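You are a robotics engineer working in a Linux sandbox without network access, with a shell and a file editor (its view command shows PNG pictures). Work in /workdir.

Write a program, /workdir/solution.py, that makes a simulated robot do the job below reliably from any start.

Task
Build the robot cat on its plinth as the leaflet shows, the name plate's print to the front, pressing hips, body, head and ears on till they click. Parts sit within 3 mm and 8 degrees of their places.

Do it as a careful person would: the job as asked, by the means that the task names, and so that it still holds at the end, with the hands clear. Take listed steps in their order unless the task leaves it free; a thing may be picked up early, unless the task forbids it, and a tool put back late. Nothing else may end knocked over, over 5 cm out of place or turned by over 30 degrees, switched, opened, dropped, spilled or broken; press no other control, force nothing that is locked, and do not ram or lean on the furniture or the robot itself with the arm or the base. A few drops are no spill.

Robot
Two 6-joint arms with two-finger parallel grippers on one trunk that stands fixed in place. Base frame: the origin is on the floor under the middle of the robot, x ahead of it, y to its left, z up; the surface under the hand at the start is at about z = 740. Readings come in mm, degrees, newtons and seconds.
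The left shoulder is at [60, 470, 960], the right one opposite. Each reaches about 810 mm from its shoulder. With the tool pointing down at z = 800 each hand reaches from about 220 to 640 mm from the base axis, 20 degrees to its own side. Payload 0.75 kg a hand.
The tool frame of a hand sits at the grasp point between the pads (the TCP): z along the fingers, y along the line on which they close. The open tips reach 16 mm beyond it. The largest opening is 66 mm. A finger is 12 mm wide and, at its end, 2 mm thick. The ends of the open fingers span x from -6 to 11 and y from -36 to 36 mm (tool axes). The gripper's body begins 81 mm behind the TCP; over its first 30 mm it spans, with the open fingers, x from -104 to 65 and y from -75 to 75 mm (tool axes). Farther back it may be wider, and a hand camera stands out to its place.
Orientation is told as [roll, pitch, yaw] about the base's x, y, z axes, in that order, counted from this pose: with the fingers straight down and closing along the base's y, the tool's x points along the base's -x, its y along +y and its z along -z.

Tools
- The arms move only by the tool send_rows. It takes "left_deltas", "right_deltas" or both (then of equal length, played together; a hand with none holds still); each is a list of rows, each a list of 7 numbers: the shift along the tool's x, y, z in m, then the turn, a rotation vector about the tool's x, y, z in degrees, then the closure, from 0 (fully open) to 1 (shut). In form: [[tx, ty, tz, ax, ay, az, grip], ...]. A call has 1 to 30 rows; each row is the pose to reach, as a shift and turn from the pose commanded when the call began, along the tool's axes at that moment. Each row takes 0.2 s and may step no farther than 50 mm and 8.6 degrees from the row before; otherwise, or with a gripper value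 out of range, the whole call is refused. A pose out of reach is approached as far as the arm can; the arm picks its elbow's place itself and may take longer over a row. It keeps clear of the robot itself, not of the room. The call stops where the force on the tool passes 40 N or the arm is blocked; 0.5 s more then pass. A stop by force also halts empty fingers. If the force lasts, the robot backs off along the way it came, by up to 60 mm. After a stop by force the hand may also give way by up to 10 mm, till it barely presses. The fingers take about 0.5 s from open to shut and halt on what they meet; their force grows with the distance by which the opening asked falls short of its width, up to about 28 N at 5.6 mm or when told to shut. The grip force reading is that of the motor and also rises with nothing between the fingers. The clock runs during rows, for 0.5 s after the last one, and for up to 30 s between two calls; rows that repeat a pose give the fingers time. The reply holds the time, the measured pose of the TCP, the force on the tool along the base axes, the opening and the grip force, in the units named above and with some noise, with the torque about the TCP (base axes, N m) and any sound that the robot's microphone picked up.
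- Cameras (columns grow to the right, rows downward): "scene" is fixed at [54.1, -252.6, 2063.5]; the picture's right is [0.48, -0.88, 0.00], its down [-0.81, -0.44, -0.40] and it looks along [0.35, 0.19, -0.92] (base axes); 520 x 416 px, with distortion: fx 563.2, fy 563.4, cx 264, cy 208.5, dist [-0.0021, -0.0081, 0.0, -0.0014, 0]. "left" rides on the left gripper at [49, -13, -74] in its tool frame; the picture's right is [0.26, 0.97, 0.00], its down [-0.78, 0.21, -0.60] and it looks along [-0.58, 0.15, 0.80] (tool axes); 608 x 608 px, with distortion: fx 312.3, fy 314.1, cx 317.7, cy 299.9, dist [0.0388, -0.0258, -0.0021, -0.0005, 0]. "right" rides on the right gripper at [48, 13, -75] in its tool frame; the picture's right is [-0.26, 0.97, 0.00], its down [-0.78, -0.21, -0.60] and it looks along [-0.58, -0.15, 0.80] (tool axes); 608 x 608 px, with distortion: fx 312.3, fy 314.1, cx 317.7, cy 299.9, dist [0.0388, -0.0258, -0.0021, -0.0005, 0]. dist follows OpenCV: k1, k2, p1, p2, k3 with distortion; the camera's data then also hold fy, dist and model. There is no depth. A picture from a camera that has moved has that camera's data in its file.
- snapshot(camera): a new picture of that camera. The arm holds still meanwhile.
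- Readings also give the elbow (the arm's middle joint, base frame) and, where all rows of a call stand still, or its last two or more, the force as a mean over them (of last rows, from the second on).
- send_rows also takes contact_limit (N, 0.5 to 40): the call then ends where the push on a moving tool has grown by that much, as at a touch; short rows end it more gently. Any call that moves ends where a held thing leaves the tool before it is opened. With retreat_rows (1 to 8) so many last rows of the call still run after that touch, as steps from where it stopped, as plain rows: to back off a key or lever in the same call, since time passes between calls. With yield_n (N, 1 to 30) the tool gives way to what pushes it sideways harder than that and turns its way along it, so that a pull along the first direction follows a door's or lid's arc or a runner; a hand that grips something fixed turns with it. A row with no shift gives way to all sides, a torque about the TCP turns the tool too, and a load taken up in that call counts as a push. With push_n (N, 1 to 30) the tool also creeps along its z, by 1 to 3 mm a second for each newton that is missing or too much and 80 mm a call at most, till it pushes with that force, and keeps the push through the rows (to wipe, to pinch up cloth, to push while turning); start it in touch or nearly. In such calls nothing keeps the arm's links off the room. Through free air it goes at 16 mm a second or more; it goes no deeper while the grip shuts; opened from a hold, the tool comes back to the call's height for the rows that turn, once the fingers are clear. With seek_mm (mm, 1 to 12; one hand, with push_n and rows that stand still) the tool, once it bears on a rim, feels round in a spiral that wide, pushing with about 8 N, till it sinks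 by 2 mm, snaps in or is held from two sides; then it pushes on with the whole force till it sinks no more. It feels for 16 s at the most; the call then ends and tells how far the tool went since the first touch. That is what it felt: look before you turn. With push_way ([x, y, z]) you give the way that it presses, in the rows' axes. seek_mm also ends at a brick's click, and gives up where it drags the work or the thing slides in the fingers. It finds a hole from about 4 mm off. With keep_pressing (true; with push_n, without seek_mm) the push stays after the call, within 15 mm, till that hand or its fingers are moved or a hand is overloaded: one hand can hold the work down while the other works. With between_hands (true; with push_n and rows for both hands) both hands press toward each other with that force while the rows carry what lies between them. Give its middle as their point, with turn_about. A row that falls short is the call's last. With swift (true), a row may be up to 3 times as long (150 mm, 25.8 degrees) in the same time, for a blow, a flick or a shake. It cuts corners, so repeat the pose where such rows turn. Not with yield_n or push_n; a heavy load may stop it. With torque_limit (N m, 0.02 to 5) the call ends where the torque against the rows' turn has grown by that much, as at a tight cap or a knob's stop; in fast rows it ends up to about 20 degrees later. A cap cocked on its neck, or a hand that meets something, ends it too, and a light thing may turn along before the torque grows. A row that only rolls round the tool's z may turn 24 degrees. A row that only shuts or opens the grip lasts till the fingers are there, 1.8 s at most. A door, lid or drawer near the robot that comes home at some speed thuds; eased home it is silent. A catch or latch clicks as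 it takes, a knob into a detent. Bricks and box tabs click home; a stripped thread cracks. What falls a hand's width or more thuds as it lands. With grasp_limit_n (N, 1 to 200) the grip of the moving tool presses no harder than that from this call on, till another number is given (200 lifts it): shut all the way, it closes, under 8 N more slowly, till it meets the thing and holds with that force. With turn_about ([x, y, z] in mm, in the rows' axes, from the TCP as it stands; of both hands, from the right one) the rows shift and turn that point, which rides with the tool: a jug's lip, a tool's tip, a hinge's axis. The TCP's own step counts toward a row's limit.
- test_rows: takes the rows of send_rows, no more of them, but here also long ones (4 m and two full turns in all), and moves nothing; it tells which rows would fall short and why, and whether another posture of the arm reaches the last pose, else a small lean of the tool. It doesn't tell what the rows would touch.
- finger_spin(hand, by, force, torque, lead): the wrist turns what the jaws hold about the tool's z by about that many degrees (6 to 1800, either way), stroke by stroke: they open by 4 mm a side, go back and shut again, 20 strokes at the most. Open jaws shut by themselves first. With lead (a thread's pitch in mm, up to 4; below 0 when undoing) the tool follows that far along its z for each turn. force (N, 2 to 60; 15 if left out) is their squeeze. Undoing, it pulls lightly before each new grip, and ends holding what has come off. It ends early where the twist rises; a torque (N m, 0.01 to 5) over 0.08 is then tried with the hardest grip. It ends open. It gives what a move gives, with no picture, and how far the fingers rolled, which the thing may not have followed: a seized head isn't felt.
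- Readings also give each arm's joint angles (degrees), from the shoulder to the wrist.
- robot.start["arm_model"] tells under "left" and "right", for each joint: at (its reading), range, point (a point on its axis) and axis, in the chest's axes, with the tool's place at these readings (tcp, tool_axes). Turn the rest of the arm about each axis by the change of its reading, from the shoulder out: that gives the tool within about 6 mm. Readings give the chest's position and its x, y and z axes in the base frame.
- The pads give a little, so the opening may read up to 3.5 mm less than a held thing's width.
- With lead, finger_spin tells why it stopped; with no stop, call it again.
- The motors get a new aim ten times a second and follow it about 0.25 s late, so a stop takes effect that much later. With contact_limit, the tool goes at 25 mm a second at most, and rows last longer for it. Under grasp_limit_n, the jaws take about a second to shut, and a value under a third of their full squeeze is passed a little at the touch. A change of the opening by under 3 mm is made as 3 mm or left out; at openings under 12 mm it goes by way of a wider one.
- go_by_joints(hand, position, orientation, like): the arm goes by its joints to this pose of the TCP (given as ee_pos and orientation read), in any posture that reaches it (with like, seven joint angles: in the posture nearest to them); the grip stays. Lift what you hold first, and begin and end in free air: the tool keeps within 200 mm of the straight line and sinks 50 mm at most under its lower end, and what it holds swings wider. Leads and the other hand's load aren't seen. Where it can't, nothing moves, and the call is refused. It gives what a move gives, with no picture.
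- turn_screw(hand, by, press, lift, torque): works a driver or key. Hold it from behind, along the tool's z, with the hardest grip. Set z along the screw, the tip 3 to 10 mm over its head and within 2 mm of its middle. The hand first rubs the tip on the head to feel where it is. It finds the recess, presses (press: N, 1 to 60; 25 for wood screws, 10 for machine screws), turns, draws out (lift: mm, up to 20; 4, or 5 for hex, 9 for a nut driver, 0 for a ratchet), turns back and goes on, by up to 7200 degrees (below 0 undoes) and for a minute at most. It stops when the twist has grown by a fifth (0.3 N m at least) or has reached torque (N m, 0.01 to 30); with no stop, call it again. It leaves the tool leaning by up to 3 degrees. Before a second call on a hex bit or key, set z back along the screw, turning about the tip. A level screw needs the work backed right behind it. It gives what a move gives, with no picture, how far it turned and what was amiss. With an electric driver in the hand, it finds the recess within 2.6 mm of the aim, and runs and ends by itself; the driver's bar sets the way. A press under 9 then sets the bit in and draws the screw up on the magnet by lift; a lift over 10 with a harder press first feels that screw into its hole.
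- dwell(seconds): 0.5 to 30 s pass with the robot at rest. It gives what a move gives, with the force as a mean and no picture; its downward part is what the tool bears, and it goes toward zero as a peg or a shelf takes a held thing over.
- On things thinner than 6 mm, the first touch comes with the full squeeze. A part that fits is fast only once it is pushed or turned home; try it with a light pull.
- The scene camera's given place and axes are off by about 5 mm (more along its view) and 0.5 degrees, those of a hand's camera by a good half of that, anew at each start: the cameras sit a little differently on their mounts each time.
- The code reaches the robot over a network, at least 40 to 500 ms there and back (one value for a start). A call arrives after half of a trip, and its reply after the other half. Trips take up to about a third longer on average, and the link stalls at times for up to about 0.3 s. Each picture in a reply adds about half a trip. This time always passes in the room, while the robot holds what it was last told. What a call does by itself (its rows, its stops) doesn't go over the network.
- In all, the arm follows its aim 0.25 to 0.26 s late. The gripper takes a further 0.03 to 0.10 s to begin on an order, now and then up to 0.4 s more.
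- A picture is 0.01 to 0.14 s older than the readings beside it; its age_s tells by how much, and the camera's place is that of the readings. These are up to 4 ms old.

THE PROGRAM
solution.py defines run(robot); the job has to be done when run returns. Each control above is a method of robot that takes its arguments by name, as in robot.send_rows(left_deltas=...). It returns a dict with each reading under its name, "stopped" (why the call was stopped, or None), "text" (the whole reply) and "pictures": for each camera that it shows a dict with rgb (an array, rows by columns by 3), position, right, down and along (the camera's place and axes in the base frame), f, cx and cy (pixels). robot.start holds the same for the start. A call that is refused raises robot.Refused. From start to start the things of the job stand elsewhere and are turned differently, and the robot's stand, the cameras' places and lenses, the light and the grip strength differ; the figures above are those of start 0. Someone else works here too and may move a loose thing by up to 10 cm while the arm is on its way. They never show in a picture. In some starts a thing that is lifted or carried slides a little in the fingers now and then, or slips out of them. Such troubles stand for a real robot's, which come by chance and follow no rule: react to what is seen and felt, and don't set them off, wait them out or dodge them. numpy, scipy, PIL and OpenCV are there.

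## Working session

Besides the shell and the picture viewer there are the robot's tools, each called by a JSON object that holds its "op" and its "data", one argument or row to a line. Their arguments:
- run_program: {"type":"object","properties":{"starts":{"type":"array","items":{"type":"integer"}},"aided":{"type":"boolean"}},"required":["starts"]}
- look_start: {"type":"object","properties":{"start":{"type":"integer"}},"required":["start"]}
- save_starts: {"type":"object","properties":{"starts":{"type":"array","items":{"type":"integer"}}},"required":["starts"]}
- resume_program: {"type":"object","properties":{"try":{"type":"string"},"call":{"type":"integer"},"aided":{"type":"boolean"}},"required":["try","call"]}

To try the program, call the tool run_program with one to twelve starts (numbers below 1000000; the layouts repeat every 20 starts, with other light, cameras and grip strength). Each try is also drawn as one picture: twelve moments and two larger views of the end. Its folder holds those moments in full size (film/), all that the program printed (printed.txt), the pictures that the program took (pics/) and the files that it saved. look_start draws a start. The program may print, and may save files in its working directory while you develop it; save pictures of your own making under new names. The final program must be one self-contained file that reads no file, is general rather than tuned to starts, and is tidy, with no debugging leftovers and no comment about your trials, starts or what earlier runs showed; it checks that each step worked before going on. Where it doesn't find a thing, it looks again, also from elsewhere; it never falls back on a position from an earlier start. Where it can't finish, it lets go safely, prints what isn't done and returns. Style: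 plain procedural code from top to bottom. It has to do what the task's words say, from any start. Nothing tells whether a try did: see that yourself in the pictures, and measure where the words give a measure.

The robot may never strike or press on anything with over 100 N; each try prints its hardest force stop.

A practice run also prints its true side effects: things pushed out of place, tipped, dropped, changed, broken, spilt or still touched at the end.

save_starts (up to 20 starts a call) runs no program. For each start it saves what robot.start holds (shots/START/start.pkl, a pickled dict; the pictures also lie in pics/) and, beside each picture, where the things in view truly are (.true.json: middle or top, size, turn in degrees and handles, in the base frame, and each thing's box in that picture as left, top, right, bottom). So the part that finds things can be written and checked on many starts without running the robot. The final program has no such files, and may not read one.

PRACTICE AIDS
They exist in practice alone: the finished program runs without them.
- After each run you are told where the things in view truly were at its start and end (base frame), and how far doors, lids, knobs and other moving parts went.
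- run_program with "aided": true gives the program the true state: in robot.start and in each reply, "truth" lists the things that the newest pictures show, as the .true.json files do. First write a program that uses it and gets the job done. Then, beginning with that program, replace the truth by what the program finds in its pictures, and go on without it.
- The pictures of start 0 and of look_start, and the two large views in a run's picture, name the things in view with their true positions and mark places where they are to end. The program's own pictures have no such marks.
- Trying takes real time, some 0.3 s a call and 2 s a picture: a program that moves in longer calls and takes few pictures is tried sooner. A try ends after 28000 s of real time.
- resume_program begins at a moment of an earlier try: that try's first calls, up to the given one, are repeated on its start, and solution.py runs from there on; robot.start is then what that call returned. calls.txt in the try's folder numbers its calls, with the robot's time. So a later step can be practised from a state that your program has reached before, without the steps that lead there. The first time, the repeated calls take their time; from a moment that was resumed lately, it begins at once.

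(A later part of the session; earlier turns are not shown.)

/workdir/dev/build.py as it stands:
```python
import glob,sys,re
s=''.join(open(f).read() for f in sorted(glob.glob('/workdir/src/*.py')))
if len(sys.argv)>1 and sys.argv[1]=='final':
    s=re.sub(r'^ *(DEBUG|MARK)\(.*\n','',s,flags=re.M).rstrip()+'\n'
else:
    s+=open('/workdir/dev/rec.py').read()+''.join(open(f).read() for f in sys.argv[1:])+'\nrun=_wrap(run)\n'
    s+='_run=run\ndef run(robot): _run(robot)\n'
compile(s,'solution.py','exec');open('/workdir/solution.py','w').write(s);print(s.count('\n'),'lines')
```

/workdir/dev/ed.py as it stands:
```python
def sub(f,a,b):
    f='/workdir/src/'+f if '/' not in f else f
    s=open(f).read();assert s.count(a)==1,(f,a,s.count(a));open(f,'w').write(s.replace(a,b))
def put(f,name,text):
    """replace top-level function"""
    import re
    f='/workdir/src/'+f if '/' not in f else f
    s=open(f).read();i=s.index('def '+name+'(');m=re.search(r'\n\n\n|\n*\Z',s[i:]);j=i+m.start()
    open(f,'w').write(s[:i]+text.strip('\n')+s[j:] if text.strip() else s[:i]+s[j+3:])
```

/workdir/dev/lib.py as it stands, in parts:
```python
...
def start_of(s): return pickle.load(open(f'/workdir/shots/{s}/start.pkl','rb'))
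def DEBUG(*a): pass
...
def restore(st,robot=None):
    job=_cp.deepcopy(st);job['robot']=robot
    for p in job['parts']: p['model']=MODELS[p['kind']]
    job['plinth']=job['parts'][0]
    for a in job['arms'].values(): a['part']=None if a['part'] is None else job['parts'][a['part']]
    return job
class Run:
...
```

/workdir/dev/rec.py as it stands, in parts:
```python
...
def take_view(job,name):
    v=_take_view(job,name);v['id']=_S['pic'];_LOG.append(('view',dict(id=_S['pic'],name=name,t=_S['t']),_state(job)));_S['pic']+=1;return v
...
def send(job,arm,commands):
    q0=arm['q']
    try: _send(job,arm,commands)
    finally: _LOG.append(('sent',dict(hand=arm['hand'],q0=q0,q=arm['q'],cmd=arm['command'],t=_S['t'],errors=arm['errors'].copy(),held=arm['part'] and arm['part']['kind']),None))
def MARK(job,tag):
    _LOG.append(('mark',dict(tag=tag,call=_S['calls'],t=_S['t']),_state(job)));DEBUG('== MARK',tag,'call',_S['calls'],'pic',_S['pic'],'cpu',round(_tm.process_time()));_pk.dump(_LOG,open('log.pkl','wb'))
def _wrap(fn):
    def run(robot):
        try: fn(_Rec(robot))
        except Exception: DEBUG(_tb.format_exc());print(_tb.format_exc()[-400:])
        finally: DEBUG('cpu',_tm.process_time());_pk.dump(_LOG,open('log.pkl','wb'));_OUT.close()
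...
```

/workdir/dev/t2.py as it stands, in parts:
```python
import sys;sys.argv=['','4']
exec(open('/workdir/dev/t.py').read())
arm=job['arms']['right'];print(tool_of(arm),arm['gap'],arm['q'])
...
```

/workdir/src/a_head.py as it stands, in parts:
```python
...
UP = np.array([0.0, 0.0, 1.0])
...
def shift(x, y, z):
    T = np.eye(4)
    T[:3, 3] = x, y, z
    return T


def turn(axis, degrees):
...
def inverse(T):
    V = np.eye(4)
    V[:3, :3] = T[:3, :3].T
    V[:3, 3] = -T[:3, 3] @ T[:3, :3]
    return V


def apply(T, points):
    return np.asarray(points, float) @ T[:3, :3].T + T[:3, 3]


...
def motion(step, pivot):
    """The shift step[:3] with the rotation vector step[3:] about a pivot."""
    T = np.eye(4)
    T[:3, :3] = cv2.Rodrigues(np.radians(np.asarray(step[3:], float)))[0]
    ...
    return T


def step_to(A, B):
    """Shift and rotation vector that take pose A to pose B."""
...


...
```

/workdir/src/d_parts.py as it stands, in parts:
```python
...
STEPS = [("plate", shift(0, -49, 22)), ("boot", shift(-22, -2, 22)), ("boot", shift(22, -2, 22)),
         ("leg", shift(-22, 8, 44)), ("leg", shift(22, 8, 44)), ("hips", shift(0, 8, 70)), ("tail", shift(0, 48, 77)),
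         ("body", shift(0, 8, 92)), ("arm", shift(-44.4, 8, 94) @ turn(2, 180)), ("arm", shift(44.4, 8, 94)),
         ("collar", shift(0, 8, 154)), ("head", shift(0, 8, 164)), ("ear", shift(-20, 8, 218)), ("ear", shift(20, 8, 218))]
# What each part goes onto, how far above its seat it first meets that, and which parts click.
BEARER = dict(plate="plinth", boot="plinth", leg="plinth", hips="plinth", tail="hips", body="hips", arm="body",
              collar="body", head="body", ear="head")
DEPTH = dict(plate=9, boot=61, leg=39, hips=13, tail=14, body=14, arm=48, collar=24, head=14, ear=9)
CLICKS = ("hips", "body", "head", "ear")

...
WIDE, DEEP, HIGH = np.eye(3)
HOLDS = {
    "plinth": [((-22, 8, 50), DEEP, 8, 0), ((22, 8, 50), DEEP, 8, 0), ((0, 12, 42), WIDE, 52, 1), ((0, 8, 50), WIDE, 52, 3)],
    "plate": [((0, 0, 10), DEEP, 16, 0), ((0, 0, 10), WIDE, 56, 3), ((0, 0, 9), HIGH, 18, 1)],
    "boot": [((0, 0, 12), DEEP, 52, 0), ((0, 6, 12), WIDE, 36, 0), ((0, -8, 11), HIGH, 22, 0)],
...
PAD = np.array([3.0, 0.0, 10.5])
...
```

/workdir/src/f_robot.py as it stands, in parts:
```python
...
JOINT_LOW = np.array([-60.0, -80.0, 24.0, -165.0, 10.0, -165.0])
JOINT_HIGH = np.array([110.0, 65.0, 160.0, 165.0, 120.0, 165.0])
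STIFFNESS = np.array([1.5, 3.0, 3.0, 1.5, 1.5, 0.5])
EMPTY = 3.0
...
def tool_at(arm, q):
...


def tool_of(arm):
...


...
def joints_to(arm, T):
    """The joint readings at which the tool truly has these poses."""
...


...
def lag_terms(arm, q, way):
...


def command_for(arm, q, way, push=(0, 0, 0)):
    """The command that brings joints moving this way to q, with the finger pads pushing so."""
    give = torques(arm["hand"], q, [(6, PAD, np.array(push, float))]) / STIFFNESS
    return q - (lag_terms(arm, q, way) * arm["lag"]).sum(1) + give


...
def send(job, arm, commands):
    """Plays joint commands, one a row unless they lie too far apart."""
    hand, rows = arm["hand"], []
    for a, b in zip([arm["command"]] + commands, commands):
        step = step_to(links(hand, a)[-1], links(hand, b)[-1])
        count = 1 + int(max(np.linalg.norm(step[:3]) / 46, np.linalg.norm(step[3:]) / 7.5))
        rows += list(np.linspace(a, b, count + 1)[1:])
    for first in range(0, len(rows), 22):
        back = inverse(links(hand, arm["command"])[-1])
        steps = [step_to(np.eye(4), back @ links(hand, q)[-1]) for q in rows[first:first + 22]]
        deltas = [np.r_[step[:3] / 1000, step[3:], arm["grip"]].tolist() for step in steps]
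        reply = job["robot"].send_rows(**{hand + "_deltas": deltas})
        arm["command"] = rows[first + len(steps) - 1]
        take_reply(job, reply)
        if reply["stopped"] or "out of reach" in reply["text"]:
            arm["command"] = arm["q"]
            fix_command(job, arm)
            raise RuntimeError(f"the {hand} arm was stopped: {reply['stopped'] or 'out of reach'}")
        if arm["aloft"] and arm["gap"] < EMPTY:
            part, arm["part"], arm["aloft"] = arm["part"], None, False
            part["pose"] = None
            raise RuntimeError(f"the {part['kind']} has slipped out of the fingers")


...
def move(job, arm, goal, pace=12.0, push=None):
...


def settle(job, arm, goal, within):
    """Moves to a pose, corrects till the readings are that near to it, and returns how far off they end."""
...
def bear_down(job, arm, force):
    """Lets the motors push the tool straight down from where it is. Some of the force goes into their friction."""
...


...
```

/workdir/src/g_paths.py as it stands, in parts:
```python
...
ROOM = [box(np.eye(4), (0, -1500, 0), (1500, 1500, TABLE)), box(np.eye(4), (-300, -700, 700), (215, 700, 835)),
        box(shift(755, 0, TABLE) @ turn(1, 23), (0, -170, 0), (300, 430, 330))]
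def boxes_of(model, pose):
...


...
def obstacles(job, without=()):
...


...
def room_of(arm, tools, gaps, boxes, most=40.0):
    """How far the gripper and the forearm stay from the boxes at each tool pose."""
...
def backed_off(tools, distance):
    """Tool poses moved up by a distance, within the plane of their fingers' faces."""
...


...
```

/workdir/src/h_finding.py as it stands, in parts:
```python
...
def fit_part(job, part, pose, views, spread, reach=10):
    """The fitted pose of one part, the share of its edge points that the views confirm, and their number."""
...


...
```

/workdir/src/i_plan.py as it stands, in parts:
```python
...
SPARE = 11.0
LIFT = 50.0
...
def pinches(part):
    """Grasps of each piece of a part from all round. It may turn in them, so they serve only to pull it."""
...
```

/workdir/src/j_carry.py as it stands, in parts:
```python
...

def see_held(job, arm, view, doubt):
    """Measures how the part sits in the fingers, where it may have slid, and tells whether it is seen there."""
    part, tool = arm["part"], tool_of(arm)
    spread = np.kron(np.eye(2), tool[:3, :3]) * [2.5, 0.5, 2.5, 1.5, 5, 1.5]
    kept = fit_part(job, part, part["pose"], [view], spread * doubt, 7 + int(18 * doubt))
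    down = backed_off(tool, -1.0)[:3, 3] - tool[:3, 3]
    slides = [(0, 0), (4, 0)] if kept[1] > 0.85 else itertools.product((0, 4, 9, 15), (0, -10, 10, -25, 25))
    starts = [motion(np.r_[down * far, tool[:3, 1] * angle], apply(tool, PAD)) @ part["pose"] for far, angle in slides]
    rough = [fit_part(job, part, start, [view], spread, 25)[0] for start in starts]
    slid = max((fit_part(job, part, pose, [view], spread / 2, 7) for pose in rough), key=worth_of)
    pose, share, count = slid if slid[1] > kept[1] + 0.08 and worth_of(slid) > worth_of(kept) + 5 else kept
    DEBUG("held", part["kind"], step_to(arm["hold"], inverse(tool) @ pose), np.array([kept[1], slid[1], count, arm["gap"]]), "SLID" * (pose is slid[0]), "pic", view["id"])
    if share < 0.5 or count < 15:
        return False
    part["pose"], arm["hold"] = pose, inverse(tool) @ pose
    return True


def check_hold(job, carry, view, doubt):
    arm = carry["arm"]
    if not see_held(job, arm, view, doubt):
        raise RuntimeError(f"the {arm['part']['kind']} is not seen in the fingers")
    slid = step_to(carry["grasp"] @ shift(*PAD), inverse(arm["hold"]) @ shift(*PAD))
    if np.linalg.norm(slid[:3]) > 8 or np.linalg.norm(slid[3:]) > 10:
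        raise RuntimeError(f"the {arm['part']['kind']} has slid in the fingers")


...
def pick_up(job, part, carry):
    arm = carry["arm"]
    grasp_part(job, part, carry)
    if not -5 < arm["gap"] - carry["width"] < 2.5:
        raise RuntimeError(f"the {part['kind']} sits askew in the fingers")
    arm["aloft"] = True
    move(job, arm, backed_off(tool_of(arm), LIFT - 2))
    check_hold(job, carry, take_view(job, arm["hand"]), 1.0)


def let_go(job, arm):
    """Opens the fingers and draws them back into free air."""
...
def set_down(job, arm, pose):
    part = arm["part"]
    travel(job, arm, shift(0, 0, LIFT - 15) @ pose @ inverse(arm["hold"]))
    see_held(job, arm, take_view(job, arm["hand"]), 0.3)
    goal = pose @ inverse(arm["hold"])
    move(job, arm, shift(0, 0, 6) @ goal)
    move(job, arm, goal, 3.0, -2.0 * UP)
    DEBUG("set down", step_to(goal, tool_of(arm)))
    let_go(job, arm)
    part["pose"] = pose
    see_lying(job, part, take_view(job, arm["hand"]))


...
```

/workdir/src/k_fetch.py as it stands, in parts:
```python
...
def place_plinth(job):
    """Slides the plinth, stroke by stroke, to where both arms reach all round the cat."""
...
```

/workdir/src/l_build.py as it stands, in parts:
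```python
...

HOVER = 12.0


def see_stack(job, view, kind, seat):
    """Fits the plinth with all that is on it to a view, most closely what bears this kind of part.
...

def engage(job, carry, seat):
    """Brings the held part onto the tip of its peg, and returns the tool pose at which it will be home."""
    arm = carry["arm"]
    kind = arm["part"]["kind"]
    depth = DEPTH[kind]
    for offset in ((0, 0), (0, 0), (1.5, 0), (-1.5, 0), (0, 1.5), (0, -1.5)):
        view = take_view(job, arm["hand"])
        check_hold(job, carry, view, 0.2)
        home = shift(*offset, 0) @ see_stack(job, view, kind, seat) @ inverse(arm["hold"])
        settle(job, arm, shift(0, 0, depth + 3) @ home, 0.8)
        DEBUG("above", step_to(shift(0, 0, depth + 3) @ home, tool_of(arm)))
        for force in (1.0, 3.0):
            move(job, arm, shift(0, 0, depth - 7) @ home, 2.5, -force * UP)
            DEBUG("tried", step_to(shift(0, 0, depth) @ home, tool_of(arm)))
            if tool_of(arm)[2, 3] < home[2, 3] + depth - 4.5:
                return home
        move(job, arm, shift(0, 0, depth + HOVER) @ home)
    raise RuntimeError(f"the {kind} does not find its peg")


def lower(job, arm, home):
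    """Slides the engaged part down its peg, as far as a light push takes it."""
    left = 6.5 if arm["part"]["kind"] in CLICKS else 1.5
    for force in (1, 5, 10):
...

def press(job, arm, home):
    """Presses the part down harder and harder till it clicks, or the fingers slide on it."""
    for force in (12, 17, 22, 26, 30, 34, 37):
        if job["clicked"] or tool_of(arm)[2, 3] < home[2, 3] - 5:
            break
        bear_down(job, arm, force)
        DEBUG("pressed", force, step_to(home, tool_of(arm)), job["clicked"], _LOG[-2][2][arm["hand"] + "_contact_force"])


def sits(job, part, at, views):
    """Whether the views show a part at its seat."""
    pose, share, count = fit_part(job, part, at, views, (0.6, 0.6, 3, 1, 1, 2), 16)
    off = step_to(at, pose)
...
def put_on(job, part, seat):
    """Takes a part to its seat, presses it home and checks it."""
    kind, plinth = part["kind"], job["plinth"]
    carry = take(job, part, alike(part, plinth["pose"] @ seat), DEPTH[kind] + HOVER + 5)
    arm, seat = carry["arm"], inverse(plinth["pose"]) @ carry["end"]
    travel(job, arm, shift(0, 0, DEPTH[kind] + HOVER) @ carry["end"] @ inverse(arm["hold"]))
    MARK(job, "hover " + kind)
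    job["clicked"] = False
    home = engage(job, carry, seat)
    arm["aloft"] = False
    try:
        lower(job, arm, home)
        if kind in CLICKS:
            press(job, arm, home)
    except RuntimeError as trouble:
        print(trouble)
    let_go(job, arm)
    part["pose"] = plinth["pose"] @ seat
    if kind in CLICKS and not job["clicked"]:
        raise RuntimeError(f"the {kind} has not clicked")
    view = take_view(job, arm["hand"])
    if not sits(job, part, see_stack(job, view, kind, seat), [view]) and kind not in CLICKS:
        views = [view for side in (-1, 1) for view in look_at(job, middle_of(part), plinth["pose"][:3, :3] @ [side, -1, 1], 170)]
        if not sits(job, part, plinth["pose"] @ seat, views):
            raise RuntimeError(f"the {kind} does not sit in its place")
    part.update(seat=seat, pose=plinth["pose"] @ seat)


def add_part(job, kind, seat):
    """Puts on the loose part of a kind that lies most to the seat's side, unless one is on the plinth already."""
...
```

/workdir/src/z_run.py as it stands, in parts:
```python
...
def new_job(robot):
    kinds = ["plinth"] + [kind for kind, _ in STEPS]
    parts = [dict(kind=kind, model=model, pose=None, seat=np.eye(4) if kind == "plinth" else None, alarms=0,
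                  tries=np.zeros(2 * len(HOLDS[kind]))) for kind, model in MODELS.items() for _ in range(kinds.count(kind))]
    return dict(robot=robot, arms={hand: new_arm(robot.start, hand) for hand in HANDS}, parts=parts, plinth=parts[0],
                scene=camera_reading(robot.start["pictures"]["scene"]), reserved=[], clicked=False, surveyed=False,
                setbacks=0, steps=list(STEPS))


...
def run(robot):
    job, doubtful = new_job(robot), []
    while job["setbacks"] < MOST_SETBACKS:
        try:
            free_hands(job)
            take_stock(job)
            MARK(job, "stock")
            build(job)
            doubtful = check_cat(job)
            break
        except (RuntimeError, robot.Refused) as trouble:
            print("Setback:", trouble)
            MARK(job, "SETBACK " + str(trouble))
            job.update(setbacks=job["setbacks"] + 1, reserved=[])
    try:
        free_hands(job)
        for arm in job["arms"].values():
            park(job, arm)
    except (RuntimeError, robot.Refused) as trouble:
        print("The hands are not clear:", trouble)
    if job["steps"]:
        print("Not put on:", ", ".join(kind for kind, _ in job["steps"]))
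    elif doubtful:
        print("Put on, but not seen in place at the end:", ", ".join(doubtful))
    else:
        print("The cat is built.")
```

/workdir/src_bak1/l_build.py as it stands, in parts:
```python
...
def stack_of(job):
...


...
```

```bash
cd /workdir && cat > /tmp/t5.py <<'EOF'
exec(open('/workdir/dev/lib.py').read())
R=Run('011_start21');m,st=[x for x in R.marks if 'next hips' in x[0]['tag']][0];job=restore(st)
p=[p for p in job['parts'] if p['kind']=='hips'][0];arm=job['arms']['left']
print(p['pose'][:3,3],arm['errors'][:12])
table=pinches(p);tools=p['pose']@table[0]
low,high=joints_to(arm,tools),joints_to(arm,backed_off(tools,LIFT))
ok=np.isfinite(low).all(1)&(tools[:,2,2]<-.3)
own=boxes_of(p['model'],p['pose'])
for k in np.nonzero(ok)[0]:
    if abs(low[k,5])<170: print(k//72,'w%.0f'%table[1][k],'tilt %.0f'%np.degrees(np.arccos(-tools[k,2,2])),low[k].round(),high[k].round(),[round(room_of(arm,tools[k:k+1],table[1][k]+SPARE,B)[0],1) for B in (ROOM[:1],own,obstacles(job,[p])[1:])])
d=start_of(0)['arm_model']['left'];print([j['range'] for j in d['joints']] if 'joints' in d else d)
EOF
python /tmp/t5.py
```

```text
[687.65  91.21 740.  ] [ 0.91  0.42 -0.15 -2.33 -2.92  0.54 -2.02  1.44 -0.65  0.08 -0.3   0.07]
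4 w21 tilt 70 [  21.   74.   43.   96.   39. -110.] [  21.   67.   48.   93.   39. -106.] [np.float64(-6.7), np.float64(2.2), np.float64(-11.2)]
4 w21 tilt 60 [ 22.  73.  38.  70.  38. -85.] [ 22.  67.  42.  66.  39. -80.] [np.float64(9.7), np.float64(1.7), np.float64(5.8)]
4 w21 tilt 50 [ 23.  78.  22.  43.  47. -58.] [ 23.  72.  26.  42.  49. -55.] [np.float64(23.5), np.float64(1.5), np.float64(10.1)]
4 w21 tilt 70 [21. 75. 44. 97. 39. 69.] [21. 67. 49. 94. 39. 73.] [np.float64(-61.1), np.float64(2.1), np.float64(-27.2)]
4 w21 tilt 60 [22. 73. 39. 72. 37. 93.] [22. 66. 43. 68. 39. 98.] [np.float64(-31.8), np.float64(2.2), np.float64(-25.0)]
4 w21 tilt 50 [ 23.  76.  26.  45.  45. 119.] [ 23.  70.  30.  43.  47. 122.] [np.float64(-0.6), np.float64(1.8), np.float64(-27.1)]
5 w25 tilt 70 [  25.   68.   57.  129.   25. -136.] [  25.   61.   61.  122.   23. -129.] [np.float64(-6.7), np.float64(2.2), np.float64(-11.2)]
5 w25 tilt 60 [ 26.  67.  52.  84.  19. -91.] [ 26.  60.  55.  72.  20. -78.] [np.float64(9.7), np.float64(1.7), np.float64(6.4)]
5 w25 tilt 50 [ 27.  68.  42.  36.  28. -43.] [ 27.  63.  43.  32.  31. -39.] [np.float64(23.5), np.float64(1.5), np.float64(8.9)]
5 w25 tilt 70 [ 25.  68.  57. 131.  26.  42.] [ 25.  61.  61. 124.  24.  49.] [np.float64(-61.1), np.float64(2.1), np.float64(-27.8)]
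5 w25 tilt 60 [26. 67. 53. 88. 19. 85.] [26. 60. 56. 75. 20. 98.] [np.float64(-31.8), np.float64(2.2), np.float64(-22.7)]
5 w25 tilt 50 [ 26.  68.  44.  39.  26. 134.] [ 26.  62.  46.  34.  30. 139.] [np.float64(-0.6), np.float64(1.8), np.float64(-27.1)]
5 w25 tilt 40 [ 27.  77.  21.  18.  48. 155.] [ 27.  71.  22.  17.  52. 157.] [np.float64(23.8), np.float64(1.8), np.float64(-26.2)]
6 w27 tilt 60 [  31.   65.   56. -118.    4.  121.] [ 31.  59.  58. -18.   6.  21.] [np.float64(9.7), np.float64(1.7), np.float64(7.3)]
6 w27 tilt 50 [31. 67. 46. -1. 21.  4.] [31. 61. 47. -0. 25.  3.] [np.float64(23.5), np.float64(1.5), np.float64(14.3)]
6 w27 tilt 40 [31. 76. 22.  1. 45.  1.] [31. 71. 22.  1. 50.  1.] [np.float64(23.4), np.float64(1.4), np.float64(30.0)]
6 w27 tilt 70 [  31.   67.   61. -173.   21.   -4.] [  31.   60.   65. -172.   17.   -5.] [np.float64(-61.1), np.float64(2.1), np.float64(-4.4)]
6 w27 tilt 60 [  31.   65.   57. -144.    5.  -33.] [  31.   58.   60.  -29.    5. -148.] [np.float64(-31.8), np.float64(2.2), np.float64(-0.7)]
7 w27 tilt 70 [  36.   68.   56. -118.   27.  130.] [  36.   61.   60. -111.   25.  123.] [np.float64(-6.7), np.float64(2.2), np.float64(-2.4)]
7 w27 tilt 60 [ 35.  67.  51. -76.  21.  89.] [ 35.  61.  54. -66.  22.  78.] [np.float64(9.7), np.float64(1.7), np.float64(10.5)]
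7 w27 tilt 50 [ 35.  69.  40. -34.  30.  46.] [ 35.  63.  42. -29.  33.  41.] [np.float64(23.5), np.float64(1.5), np.float64(27.1)]
7 w27 tilt 70 [  36.   69.   56. -119.   27.  -48.] [  36.   62.   60. -113.   26.  -55.] [np.float64(-61.1), np.float64(2.1), np.float64(-3.4)]
7 w27 tilt 60 [ 36.  67.  52. -80.  21. -88.] [ 36.  61.  55. -69.  22. -98.] [np.float64(-31.8), np.float64(2.2), np.float64(7.0)]
7 w27 tilt 50 [  35.   69.   43.  -36.   29. -131.] [  35.   63.   44.  -31.   32. -137.] [np.float64(-0.6), np.float64(1.8), np.float64(23.3)]
7 w27 tilt 40 [  34.   79.   16.  -14.   51. -154.] [  34.   74.   17.  -13.   55. -155.] [np.float64(23.8), np.float64(1.8), np.float64(34.0)]
8 w25 tilt 70 [ 40.  76.  40. -87.  41. 106.] [ 40.  68.  45. -84.  41. 102.] [np.float64(-6.7), np.float64(2.2), np.float64(27.1)]
8 w25 tilt 60 [ 39.  75.  34. -63.  41.  83.] [ 39.  68.  38. -60.  42.  79.] [np.float64(9.7), np.float64(1.7), np.float64(28.2)]
8 w25 tilt 70 [ 41.  76.  40. -88.  41. -73.] [ 41.  68.  46. -85.  41. -77.] [np.float64(-61.1), np.float64(2.3), np.float64(26.6)]
8 w25 tilt 60 [ 40.  75.  36. -65.  40. -96.] [ 40.  68.  40. -61.  42. -99.] [np.float64(-31.8), np.float64(2.2), np.float64(9.6)]
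8 w25 tilt 50 [  38.   80.   19.  -39.   49. -121.] [  38.   73.   24.  -38.   51. -123.] [np.float64(-0.6), np.float64(1.8), np.float64(15.6)]
17 w40 tilt 70 [  24.   80.   35.  104.   23. -110.] [  24.   72.   43.  102.   22. -108.] [np.float64(-32.2), np.float64(-11.2), np.float64(-37.7)]
17 w40 tilt 60 [ 24.  82.  26.  55.  25. -61.] [ 24.  73.  34.  53.  25. -59.] [np.float64(-15.8), np.float64(-10.3), np.float64(-14.5)]
17 w40 tilt 70 [ 24.  81.  35. 107.  23.  67.] [ 24.  72.  43. 105.  23.  69.] [np.float64(-86.6), np.float64(-10.3), np.float64(-38.5)]
17 w40 tilt 60 [ 24.  81.  28.  58.  24. 115.] [ 24.  72.  36.  56.  25. 117.] [np.float64(-57.3), np.float64(-10.5), np.float64(-18.9)]
18 w37 tilt 60 [29. 77. 35.  6. 11. -4.] [29. 69. 41.  5. 13. -3.] [np.float64(-15.8), np.float64(-10.3), np.float64(-7.0)]
18 w37 tilt 70 [ 29.  77.  43. 180.  13.   2.] [ 29.  69.  49. 179.  12.   3.] [np.float64(-86.6), np.float64(-10.3), np.float64(-21.2)]
19 w31 tilt 70 [  34.   80.   36. -101.   22.  111.] [ 34.  72.  43. -99.  22. 108.] [np.float64(-32.2), np.float64(-11.2), np.float64(15.3)]
19 w31 tilt 60 [ 33.  81.  27. -49.  24.  59.] [ 33.  72.  35. -48.  25.  57.] [np.float64(-15.8), np.float64(-11.3), np.float64(17.5)]
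19 w31 tilt 70 [  34.   80.   36. -104.   22.  -67.] [  34.   72.   44. -101.   22.  -69.] [np.float64(-86.6), np.float64(-11.8), np.float64(14.7)]
19 w31 tilt 60 [  33.   80.   29.  -53.   23. -117.] [  33.   72.   37.  -51.   24. -119.] [np.float64(-57.3), np.float64(-10.5), np.float64(16.7)]
29 w11 tilt 70 [  23.   81.   32.   97.   23. -103.] [  23.   72.   40.   95.   22. -101.] [np.float64(-21.7), np.float64(-10.3), np.float64(-32.7)]
29 w11 tilt 60 [ 24.  84.  19.  47.  28. -53.] [ 24.  74.  29.  48.  28. -53.] [np.float64(-5.3), np.float64(-7.2), np.float64(-6.4)]
29 w11 tilt 70 [ 23.  81.  33. 100.  23.  74.] [23. 72. 41. 98. 23. 77.] [np.float64(-76.1), np.float64(-11.8), np.float64(-36.7)]
29 w11 tilt 60 [ 24.  82.  24.  52.  26. 122.] [ 24.  73.  32.  51.  27. 123.] [np.float64(-46.8), np.float64(-9.4), np.float64(-18.4)]
30 w11 tilt 60 [28. 78. 32.  6. 13. -5.] [28. 70. 38.  6. 15. -4.] [np.float64(-5.3), np.float64(-7.2), np.float64(3.5)]
30 w11 tilt 70 [ 28.  77.  41. 177.  11.   5.] [ 28.  69.  47. 176.  10.   6.] [np.float64(-76.1), np.float64(-11.8), np.float64(-23.4)]
31 w10 tilt 70 [ 33.  80.  34. -95.  21. 105.] [ 33.  72.  41. -92.  21. 101.] [np.float64(-21.7), np.float64(-9.1), np.float64(14.4)]
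31 w10 tilt 60 [ 33.  82.  22. -42.  26.  52.] [ 33.  73.  31. -42.  26.  51.] [np.float64(-5.3), np.float64(-6.8), np.float64(22.2)]
31 w10 tilt 70 [ 34.  80.  34. -98.  21. -73.] [ 34.  72.  42. -95.  21. -75.] [np.float64(-76.1), np.float64(-11.8), np.float64(13.9)]
31 w10 tilt 60 [  33.   81.   26.  -47.   25. -124.] [  33.   73.   33.  -45.   25. -126.] [np.float64(-46.8), np.float64(-8.0), np.float64(18.5)]
{'at': [59.91, 12.12, 0.0, 71.34, 0.07, 97.34, 59.82], 'range': [[-175.0, 175.0], [-104.0, 70.0], [0.0, 0.0], [2.0, 178.0], [-175.0, 175.0], [-105.0, 126.0], [-175.0, 175.0]], 'point': [[60.0, 470.0, -48.1], [60.0, 470.0, 0.0], [60.0, 470.0, 0.0], [120.8, 365.1, 280.8], [220.4, 193.2, 303.6], [270.2, 107.2, 315.0], [269.4, 108.4, 210.3]], 'axis': [[0.0, 0.0, -1.0], [0.8653, 0.5013, 0.0], [0.0, 0.0, 0.0], [0.8653, 0.5013, 0.0], [-0.4981, 0.8596, -0.1139], [0.8653, 0.5012, -0.0012], [0.008, -0.0115, 0.9999]], 'slides': [False, False, False, False, False, False, False], 'tcp': [268.7, 109.5, 115.3], 'tool_axes': [[-1.0, 0.0009, 0.0072], [0.001, 0.9999, 0.0115], [-0.0072, 0.0115, -0.9999]]}
```

```bash
cd /workdir && for s in 12 38 4 40 43 45 46 48; do grep SITS runs/011_start$s/out.txt | tail -15 | grep -E "head|ear|body" | sed 's/  */ /g; s/pic [0-9]*//; s/plinth.*//' | cut -d' ' -f4- ; echo; done; python - <<'EOF'
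exec(open('/workdir/dev/lib.py').read())
E=[]
for n in sorted(glob.glob('runs/010*')+glob.glob('runs/009*')+glob.glob('runs/011*4?')):
    R=Run(n[5:]);m,st=R.marks[0];E+=[a['errors'][:9] for a in st['arms'].values()]
print(np.mean(E,0),np.std(E,0),np.min(E,0),np.max(E,0),sep='\n')
print([t for t in R.views[-1][0]['truth'] if 'ear' in t['name']][0])
EOF
grep "cand hips" runs/011_start4/out.txt | tail -3
```

```text
head [0.19 0.99 0.86 0.89 0.45 0.58] 0.98 361.0  TRUE [ 0.88 -0.98 0. ] yaw 0 tilt 1 
ear [-0.06 -0.16 0.82 0.39 1.36 0.28] 0.95 151.0  TRUE [ 0.87 -0.63 0. ] yaw 0 tilt 1 
ear [-0.37 0.06 1.41 0.9 1.86 -0.16] 0.9 154.0  TRUE [ 0.86 -0.33 1. ] yaw 0 tilt 1 
body [ 0.2 0.95 0.55 0.17 0.15 -0.56] 0.98 282.0  TRUE [-0.14 -0. 0. ] yaw 0 tilt 0 

head [-0.1 0.1 0.48 0.45 -0.09 0.79] 0.99 360.0  TRUE [-0.14 -0. 0. ] yaw 0 tilt 0 
ear [-0.64 -0.48 0.98 0. 0.57 1.7 ] 0.98 169.0  TRUE [-0.14 -0.35 1. ] yaw 1 tilt 0 
ear [-0.51 -0.58 0.75 0.37 -0.14 -0.79] 0.99 138.0  TRUE [-0.14 0.35 0. ] yaw 0 tilt 0 
body [ 0.1 -0.02 0.53 0.08 -0.31 -0.13] 0.97 285.0  TRUE [-0.14 -0. 0. ] yaw 0 tilt 0 

head [-0.02 0.34 0.65 0.6 0.22 0.24] 0.99 359.0  TRUE [-0.14 -0. 0. ] yaw 0 tilt 0 
ear [ 0.12 -0.07 0.97 0.58 -0.1 -1.13] 0.99 136.0  TRUE [-0.14 0.35 0. ] yaw -1 tilt 0 
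ear [-0.23 -0.17 1.15 0.03 0.38 0.77] 0.98 162.0  TRUE [-0.15 0.65 1. ] yaw 1 tilt 0 
body [ 0.41 0.57 0.75 0.27 -0.28 -0.3 ] 0.99 286.0  TRUE [-0.14 -0. 0. ] yaw 0 tilt 0 

head [ 0. 0.85 0.81 1.08 -0.52 1.24] 0.96 377.0  TRUE [0.86 0.02 0. ] yaw 0 tilt 1 
ear [-0.84 -0.32 1.55 0.36 0.23 3.05] 0.91 172.0  TRUE [1.85 0.68 1. ] yaw 1 tilt 1 
ear [-0.2 -0.13 0.79 1.24 -0.4 0.71] 0.85 191.0  TRUE [1.86 0.38 0. ] yaw -1 tilt 1 
body [-0.27 0.57 0.39 0.11 -0.26 0.1 ] 0.97 283.0  TRUE [0.86 0.02 0. ] yaw 0 tilt 0 

head [ 0.27 0.48 0.59 0.36 -0.18 0.9 ] 0.98 378.0  TRUE [-0.42 -0.01 0. ] yaw 1 tilt 0 
ear [-0.28 -0.04 0.79 -0.15 0.47 1. ] 0.99 177.0  TRUE [ 0.56 -0.01 1. ] yaw 1 tilt 0 
ear [ 0.01 0.09 0.61 0.55 0.13 -0.07] 0.97 188.0  TRUE [0.6 0.09 0. ] yaw 0 tilt 0 
body [ 0.46 0.27 0.75 -0.02 -0.45 -0.23] 0.98 285.0  TRUE [-0.42 -0.01 0. ] yaw 1 tilt 0 

head [-0.03 0.71 0.64 0.47 0.46 1.04] 0.95 366.0  TRUE [-0.14 -0. 0. ] yaw 0 tilt 1 
ear [-0.62 -0.11 1.17 0.12 1.31 1.84] 0.99 166.0  TRUE [-0.14 -0.35 1. ] yaw 0 tilt 1 
ear [-0.24 0.09 0.59 0.3 0.77 0.71] 0.94 159.0  TRUE [-0.13 -0.65 0. ] yaw 0 tilt 1 
body [ 0.28 0.43 0.57 -0.06 -0.1 0.2 ] 0.98 283.0  TRUE [-0.14 -0. 0. ] yaw 0 tilt 0 

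[ 0.49 0.23 0.62 0.46 -0.33 0.73] 0.98 365.0  TRUE [1. 0. 0.] yaw 0 tilt 1 
[-0.33 -0.21 1.1 0.46 0.45 1.35] 0.97 166.0  TRUE [1. 0. 1.] yaw 0 tilt 1 
[ 0.03 -0.31 0.7 0.99 0.06 -0.64] 0.98 161.0  TRUE [1. 0. 0.] yaw -1 tilt 1 
[ 0.57 0.21 0.58 0. -0.29 -0.41] 0.97 286.0  TRUE [0. 0. 0.] yaw -1 tilt 0 

head [0.28 0.71 0.45 0.07 0.45 0.9 ] 0.98 377.0  TRUE [-0.14 -0. 0. ] yaw 0 tilt 0 
ear [-0.33 0.28 0.7 -0.42 1.45 0.49] 0.99 174.0  TRUE [-0.14 -0.35 0. ] yaw 0 tilt 0 
ear [ 0.08 0.46 0.61 0.38 0.99 -0.07] 0.94 194.0  TRUE [-0.14 0.35 0. ] yaw -1 tilt 0 
body [ 0.56 0.55 0.69 -0.08 -0.11 0.05] 0.99 288.0  TRUE [-0.14 -0. 0. ] yaw 0 tilt 0 

[-0.1   0.11  0.03  0.37 -0.27 -0.68  0.    0.    0.34]
[0.92 0.36 0.3  2.73 1.24 2.2  2.77 2.06 1.21]
[-2.45 -0.88 -0.53 -4.09 -2.9  -4.55 -5.16 -3.64 -2.65]
[1.41 0.96 0.63 6.72 1.6  3.47 5.16 3.64 2.84]
{'name': 'cat ear', 'centre': [395.0, 19.0, 976.0], 'size': [26.0, 18.0, 34.0], 'yaw': -91.0, 'tilt': 0, 'foot_top_z': [958.0, 993.0]}
   8.7   cand hips [667.15 130.94 740.  ] -95 [ 0.72  0.81 70.    0.58]
  85.7   cand hips [654.16 122.53 740.  ] -95 [  0.67   0.88 757.     0.58]
 447.6   cand hips [637.45 186.45 740.  ] -96 [  0.68   0.82 589.     0.56]
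```

```bash
cd /workdir && cat > /tmp/e3.py <<'EOF'
exec(open('/workdir/dev/ed.py').read())
sub('f_robot.py','[110.0, 65.0,','[110.0, 68.8,')
sub('f_robot.py','''    return q - (lag_terms(arm, q, way) * arm["lag"]).sum(1) + give
''','''    return np.minimum(q - (lag_terms(arm, q, way) * arm["lag"]).sum(1) + give, JOINT_STOP)
''')
sub('f_robot.py','''STIFFNESS =''','''JOINT_STOP = np.array([174.0, 69.8, 177.0, 174.0, 125.5, 174.0])
STIFFNESS =''')
sub('d_parts.py','''    "plinth": [((-22, 8, 50), DEEP, 8, 0), ((22, 8, 50), DEEP, 8, 0), ((0, 12, 42), WIDE, 52, 1), ((0, 8, 50), WIDE, 52, 3)],
''','''    "plinth": [((x, 8, 50), turn(2, yaw)[:3, 1], width, cost) for x in (-22, 22) for yaw, width, cost in
               ((0, 8, 0), (30, 11, 1), (-30, 11, 1), (60, 11, 2), (-60, 11, 2), (90, 8, 2))] + [((0, 12, 42), WIDE, 52, 1)],
''')
put('j_carry.py','see_held','''
def see_held(job, arm, view):
    """Measures how the part sits in the fingers, where it may have slid or turned, and tells whether it is seen there."""
    part, tool = arm["part"], tool_of(arm)
    across, down = tool[:3, 1], backed_off(tool, -1.0)[:3, 3] - tool[:3, 3]
    axes = np.kron(np.eye(2), np.array([np.cross(across, down), across, down]).T)
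    best = (None, -1.0, 0)
    for spread, angles in (([0.7, 0.4, 2.5, 0.7, 1.2, 0.7], [0]), ([3, 0.5, 3, 1.5, 6, 1.5], range(-180, 180, 15))):
        starts = [motion(np.r_[down * far, across * angle], apply(tool, PAD)) @ part["pose"]
                  for far in (0, 5, 11) for angle in angles]
        fitted = max((fit_part(job, part, start, [view], axes * spread, 20) for start in starts), key=worth_of)
        best = fitted if fitted[1] > best[1] + 0.12 else best
        if best[1] > 0.68:
            break
    pose, share, count = best
    DEBUG("held", part["kind"], step_to(arm["hold"], inverse(tool) @ pose), np.array([share, count, arm["gap"]]), "SLID" * (len(angles) > 1), "pic", view["id"])
    if share < 0.55 or count < 15:
        return False
    part["pose"], arm["hold"] = pose, inverse(tool) @ pose
    return True
''')
sub('j_carry.py','def check_hold(job, carry, view, doubt):','def check_hold(job, carry, view):')
sub('j_carry.py','see_held(job, arm, view, doubt):','see_held(job, arm, view):')
sub('j_carry.py','take_view(job, arm["hand"]), 1.0)','take_view(job, arm["hand"]))')
sub('j_carry.py','take_view(job, arm["hand"]), 0.3)','take_view(job, arm["hand"]))')
put('l_build.py','engage','''
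def engage(job, carry, seat):
    """Brings the held part onto the tip of its peg, and returns the tool pose at which it will be home."""
    arm = carry["arm"]
    kind = arm["part"]["kind"]
    for offset in ((0, 0), (0, 0), (1.5, 0), (-1.5, 0), (0, 1.5), (0, -1.5)):
        view = take_view(job, arm["hand"])
        check_hold(job, carry, view)
        home = shift(*offset, 0) @ see_stack(job, view, kind, seat) @ inverse(arm["hold"])
        settle(job, arm, shift(0, 0, HOVER[kind] - 2) @ home, 2.5)
        miss = settle(job, arm, shift(0, 0, DEPTH[kind] + 3.5) @ home, 0.8)
        DEBUG("above", step_to(shift(0, 0, DEPTH[kind] + 3.5) @ home, tool_of(arm)))
        for force in (1.0, 3.0) if miss < 2.5 else ():
            move(job, arm, shift(0, 0, DEPTH[kind] - 7) @ home, 2.5, -force * UP)
            x, y, z = step_to(shift(0, 0, DEPTH[kind]) @ home, tool_of(arm))[:3]
            DEBUG("tried", step_to(shift(0, 0, DEPTH[kind]) @ home, tool_of(arm)))
            if np.hypot(x, y) > 4.5:
                break
            if z < -4.5:
                return home
        move(job, arm, shift(0, 0, HOVER[kind]) @ home)
    raise RuntimeError(f"the {kind} does not find its peg")
''')
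sub('l_build.py','''HOVER = 12.0


''','')
sub('l_build.py','DEPTH[kind] + HOVER + 5','HOVER[kind] + 3')
sub('l_build.py','DEPTH[kind] + HOVER)','HOVER[kind])')
sub('d_parts.py','''# What each part goes onto, how far above its seat it first meets that, and which parts click.
''','''# What each part goes onto, how far above its seat it meets that and where it hangs clear of it, and which parts click.
''')
sub('d_parts.py','''CLICKS =''','''HOVER = {kind: depth + (26 if kind == "arm" else 16) for kind, depth in DEPTH.items()}
CLICKS =''')
EOF
python /tmp/e3.py; cat > dev/held.py <<'EOF'
# replay see_held on first-measure views
exec(open('/workdir/dev/lib.py').read())
time.sleep=lambda s:None
import collections as C
S=C.defaultdict(list)
for n in sorted(glob.glob('runs/'+sys.argv[1])):
    R=Run(n[5:]);prev=False
    for k,(r,m,st) in enumerate(R.views):
        held=m['name']!='scene' and st['arms'][m['name']]['aloft']
        if held and st['parts'][st['arms'][m['name']]['part']]['kind'] in sys.argv[2:] and not prev:
            job,v=R.view(k);arm=job['arms'][m['name']];p=arm['part'];p0=p['pose'];h0=arm['hold']
            out=[];DEBUG=lambda *a:out.append(a)
            see_held(job,arm,v);S[p['kind']].append(np.r_[out[0][2],out[0][3][0],step_to(p0,p['pose'])[2]])
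            if np.linalg.norm(out[0][2][:3])>1.8 or out[0][4]: print(n[5:],*out[0])
        prev=held
for k,v in S.items(): print(k,len(v),np.median(v,0),np.std(v,0))
EOF
python dev/held.py '011*' ear arm tail leg collar
```

```text
011_start38 held ear [ 0.28  0.11  3.79  0.55 -1.14  0.48] [ 0.95 80.   17.4 ]  pic 102
011_start40 held collar [-1.72  0.21 -1.48 -0.48 -0.21 -0.26] [  0.98 179.    42.9 ]  pic 103
011_start46 held collar [-1.69 -0.03 -0.88 -0.29  0.12 -0.07] [  0.99 200.    42.9 ]  pic 154
arm 25 [-0.01 -0.17  0.07  0.07 -0.09 -0.01  0.97  0.05] [0.63 0.3  0.33 0.23 0.48 0.2  0.02 0.33]
leg 28 [-0.02 -0.17 -0.45 -0.   -0.25  0.01  0.96  0.45] [0.4  0.28 0.32 0.12 0.16 0.06 0.04 0.33]
tail 8 [-0.28 -0.18  0.11  0.04  0.23  0.32  0.8  -0.05] [0.26 0.22 0.27 0.16 0.48 0.2  0.02 0.26]
collar 8 [-0.55 -0.19  0.23 -0.41 -0.1  -0.15  0.99 -0.13] [0.56 0.2  0.79 0.17 0.29 0.11 0.01 0.86]
ear 20 [-0.39 -0.05  0.42 -0.04 -0.32  0.05  1.   -0.36] [0.43 0.32 0.78 0.34 0.42 0.21 0.03 0.8 ]
```

```bash
cd /workdir && cat > /tmp/e4.py <<'EOF'
exec(open('/workdir/dev/ed.py').read())
put('l_build.py','press','''
def press(job, arm, home):
    """Presses the part down harder and harder till it clicks, or the fingers slide on it."""
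    for force in (12, 15, 18, 20, 22, 24, 26, 28, 30, 32, 34):
        if job["clicked"] or tool_of(arm)[2, 3] < home[2, 3] - 6:
            break
        try:
            bear_down(job, arm, force)
        except RuntimeError as trouble:
            print("While pressing,", trouble)
        DEBUG("pressed", force, step_to(home, tool_of(arm)), job["clicked"])
''')
sub('l_build.py','''    except RuntimeError as trouble:
        print(trouble)
    let_go(job, arm)
    part["pose"] = plinth["pose"] @ seat
    if kind in CLICKS and not job["clicked"]:
''','''    finally:
        if kind in CLICKS and job["clicked"]:
            part["seat"] = seat
    let_go(job, arm)
    part["pose"] = plinth["pose"] @ seat
    if kind in CLICKS and part["seat"] is None:
''')
put('z_run.py','build','''
def steps_left(job):
    return STEPS[len(stack_of(job)) - 1:]


def build(job):
    if len(stack_of(job)) == 1:
        place_plinth(job)
    for kind, seat in steps_left(job):
        MARK(job, "next " + kind)
        add_part(job, kind, seat)
        job["setbacks"] = 0
''')
sub('z_run.py','''surveyed=False,
                setbacks=0, steps=list(STEPS))''','''surveyed=False, setbacks=0)''')
sub('z_run.py','''    if job["steps"]:
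        print("Not put on:", ", ".join(kind for kind, _ in job["steps"]))''','''    if steps_left(job):
        print("Not put on:", ", ".join(kind for kind, _ in steps_left(job)))''')
sub('f_robot.py','''raise RuntimeError(f"the {hand} arm was stopped: {reply['stopped'] or 'out of reach'}")''','''raise RuntimeError(f"the {hand} arm was stopped short")''')
sub('/workdir/dev/t.py',"'''","") if 0 else None
open('/workdir/dev/drop.py','w').write('''
# deliberate drops, to practise the recovery
_D={'rng':None,'n':0}
_send2=send
def send(job,arm,commands):
    if _D['rng'] is None: _D['rng']=np.random.default_rng(int(abs(job['scene'][0,3])*1000+arm['q'][0]*100))
    g=_D['rng']
    if arm['aloft'] and len(commands)>4 and job['setbacks']==0 and _D['n']<4:
        far=np.linalg.norm(step_to(tool_at(arm,arm['command']),tool_at(arm,commands[-1]))[:3])
        if far>30 and g.random()<0.013*len(commands):
            _D['n']+=1;k=g.integers(0,len(commands));DEBUG('DROP',arm['part']['kind'],k,len(commands),(tool_at(arm,commands[k])@arm['hold'])[:3,3])
            _send2(job,arm,commands[:k]);arm['grip']=max(0,1-(arm['gap']+12)/66);_send2(job,arm,commands[k:]);arm['grip']=1.0
            return _send2(job,arm,commands[-1:]*4)
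    _send2(job,arm,commands)
MOST_SETBACKS=4
''')
EOF
python /tmp/e4.py; python dev/t.py 1 7 14 16 && python dev/build.py dev/drop.py
```

```text
1 16 675 llllrrrrr ear L0/0 boo R0/0 arm L0/0 leg L20/20 S S S S pla L0/0 boo R0/0 boo R0/0 leg L0/0 leg R10/10 PULL-hips hip L30/30 tai R10/10 bod L10/10 arm L20/20 arm R20/20 col R20/20 hea R30/30 ear L10/10 ear R10/10 llllrrrrr
7 16 630 llllrrrrr boo R0/0 boo R0/0 leg L10/10 S S S pla L0/0 boo R0/0 boo R0/0 leg L0/0 leg R0/0 PULL-hips hip L20/20 tai R10/10 bod L10/10 arm L20/20 arm R20/20 col R10/10 hea R20/20 ear L10/10 ear R10/10 llllrrrrr
14 16 659 llllrrrrr boo R0/0 boo L0/0 leg R0/0 PULL-hips hip L30/30 S S S pla L0/0 boo L0/0 boo R0/0 leg L20/20 leg R0/0 hip L10/10 tai R10/10 bod L20/20 arm L20/20 arm R20/20 col R10/10 hea R30/30 ear L20/20 ear R20/20 llllrrrrr
16 14 602 llllrrrrr boo L0/0 S S S pla L0/0 boo L0/0 boo R0/0 leg L20/20 leg R20/20 hip L50/50 tai R10/10 bod L10/10 arm L20/20 arm R20/20 col R10/10 hea R40/40* hea R10/10 ear L10/10 ear R10/10 llllrrrrr
1899 lines
```

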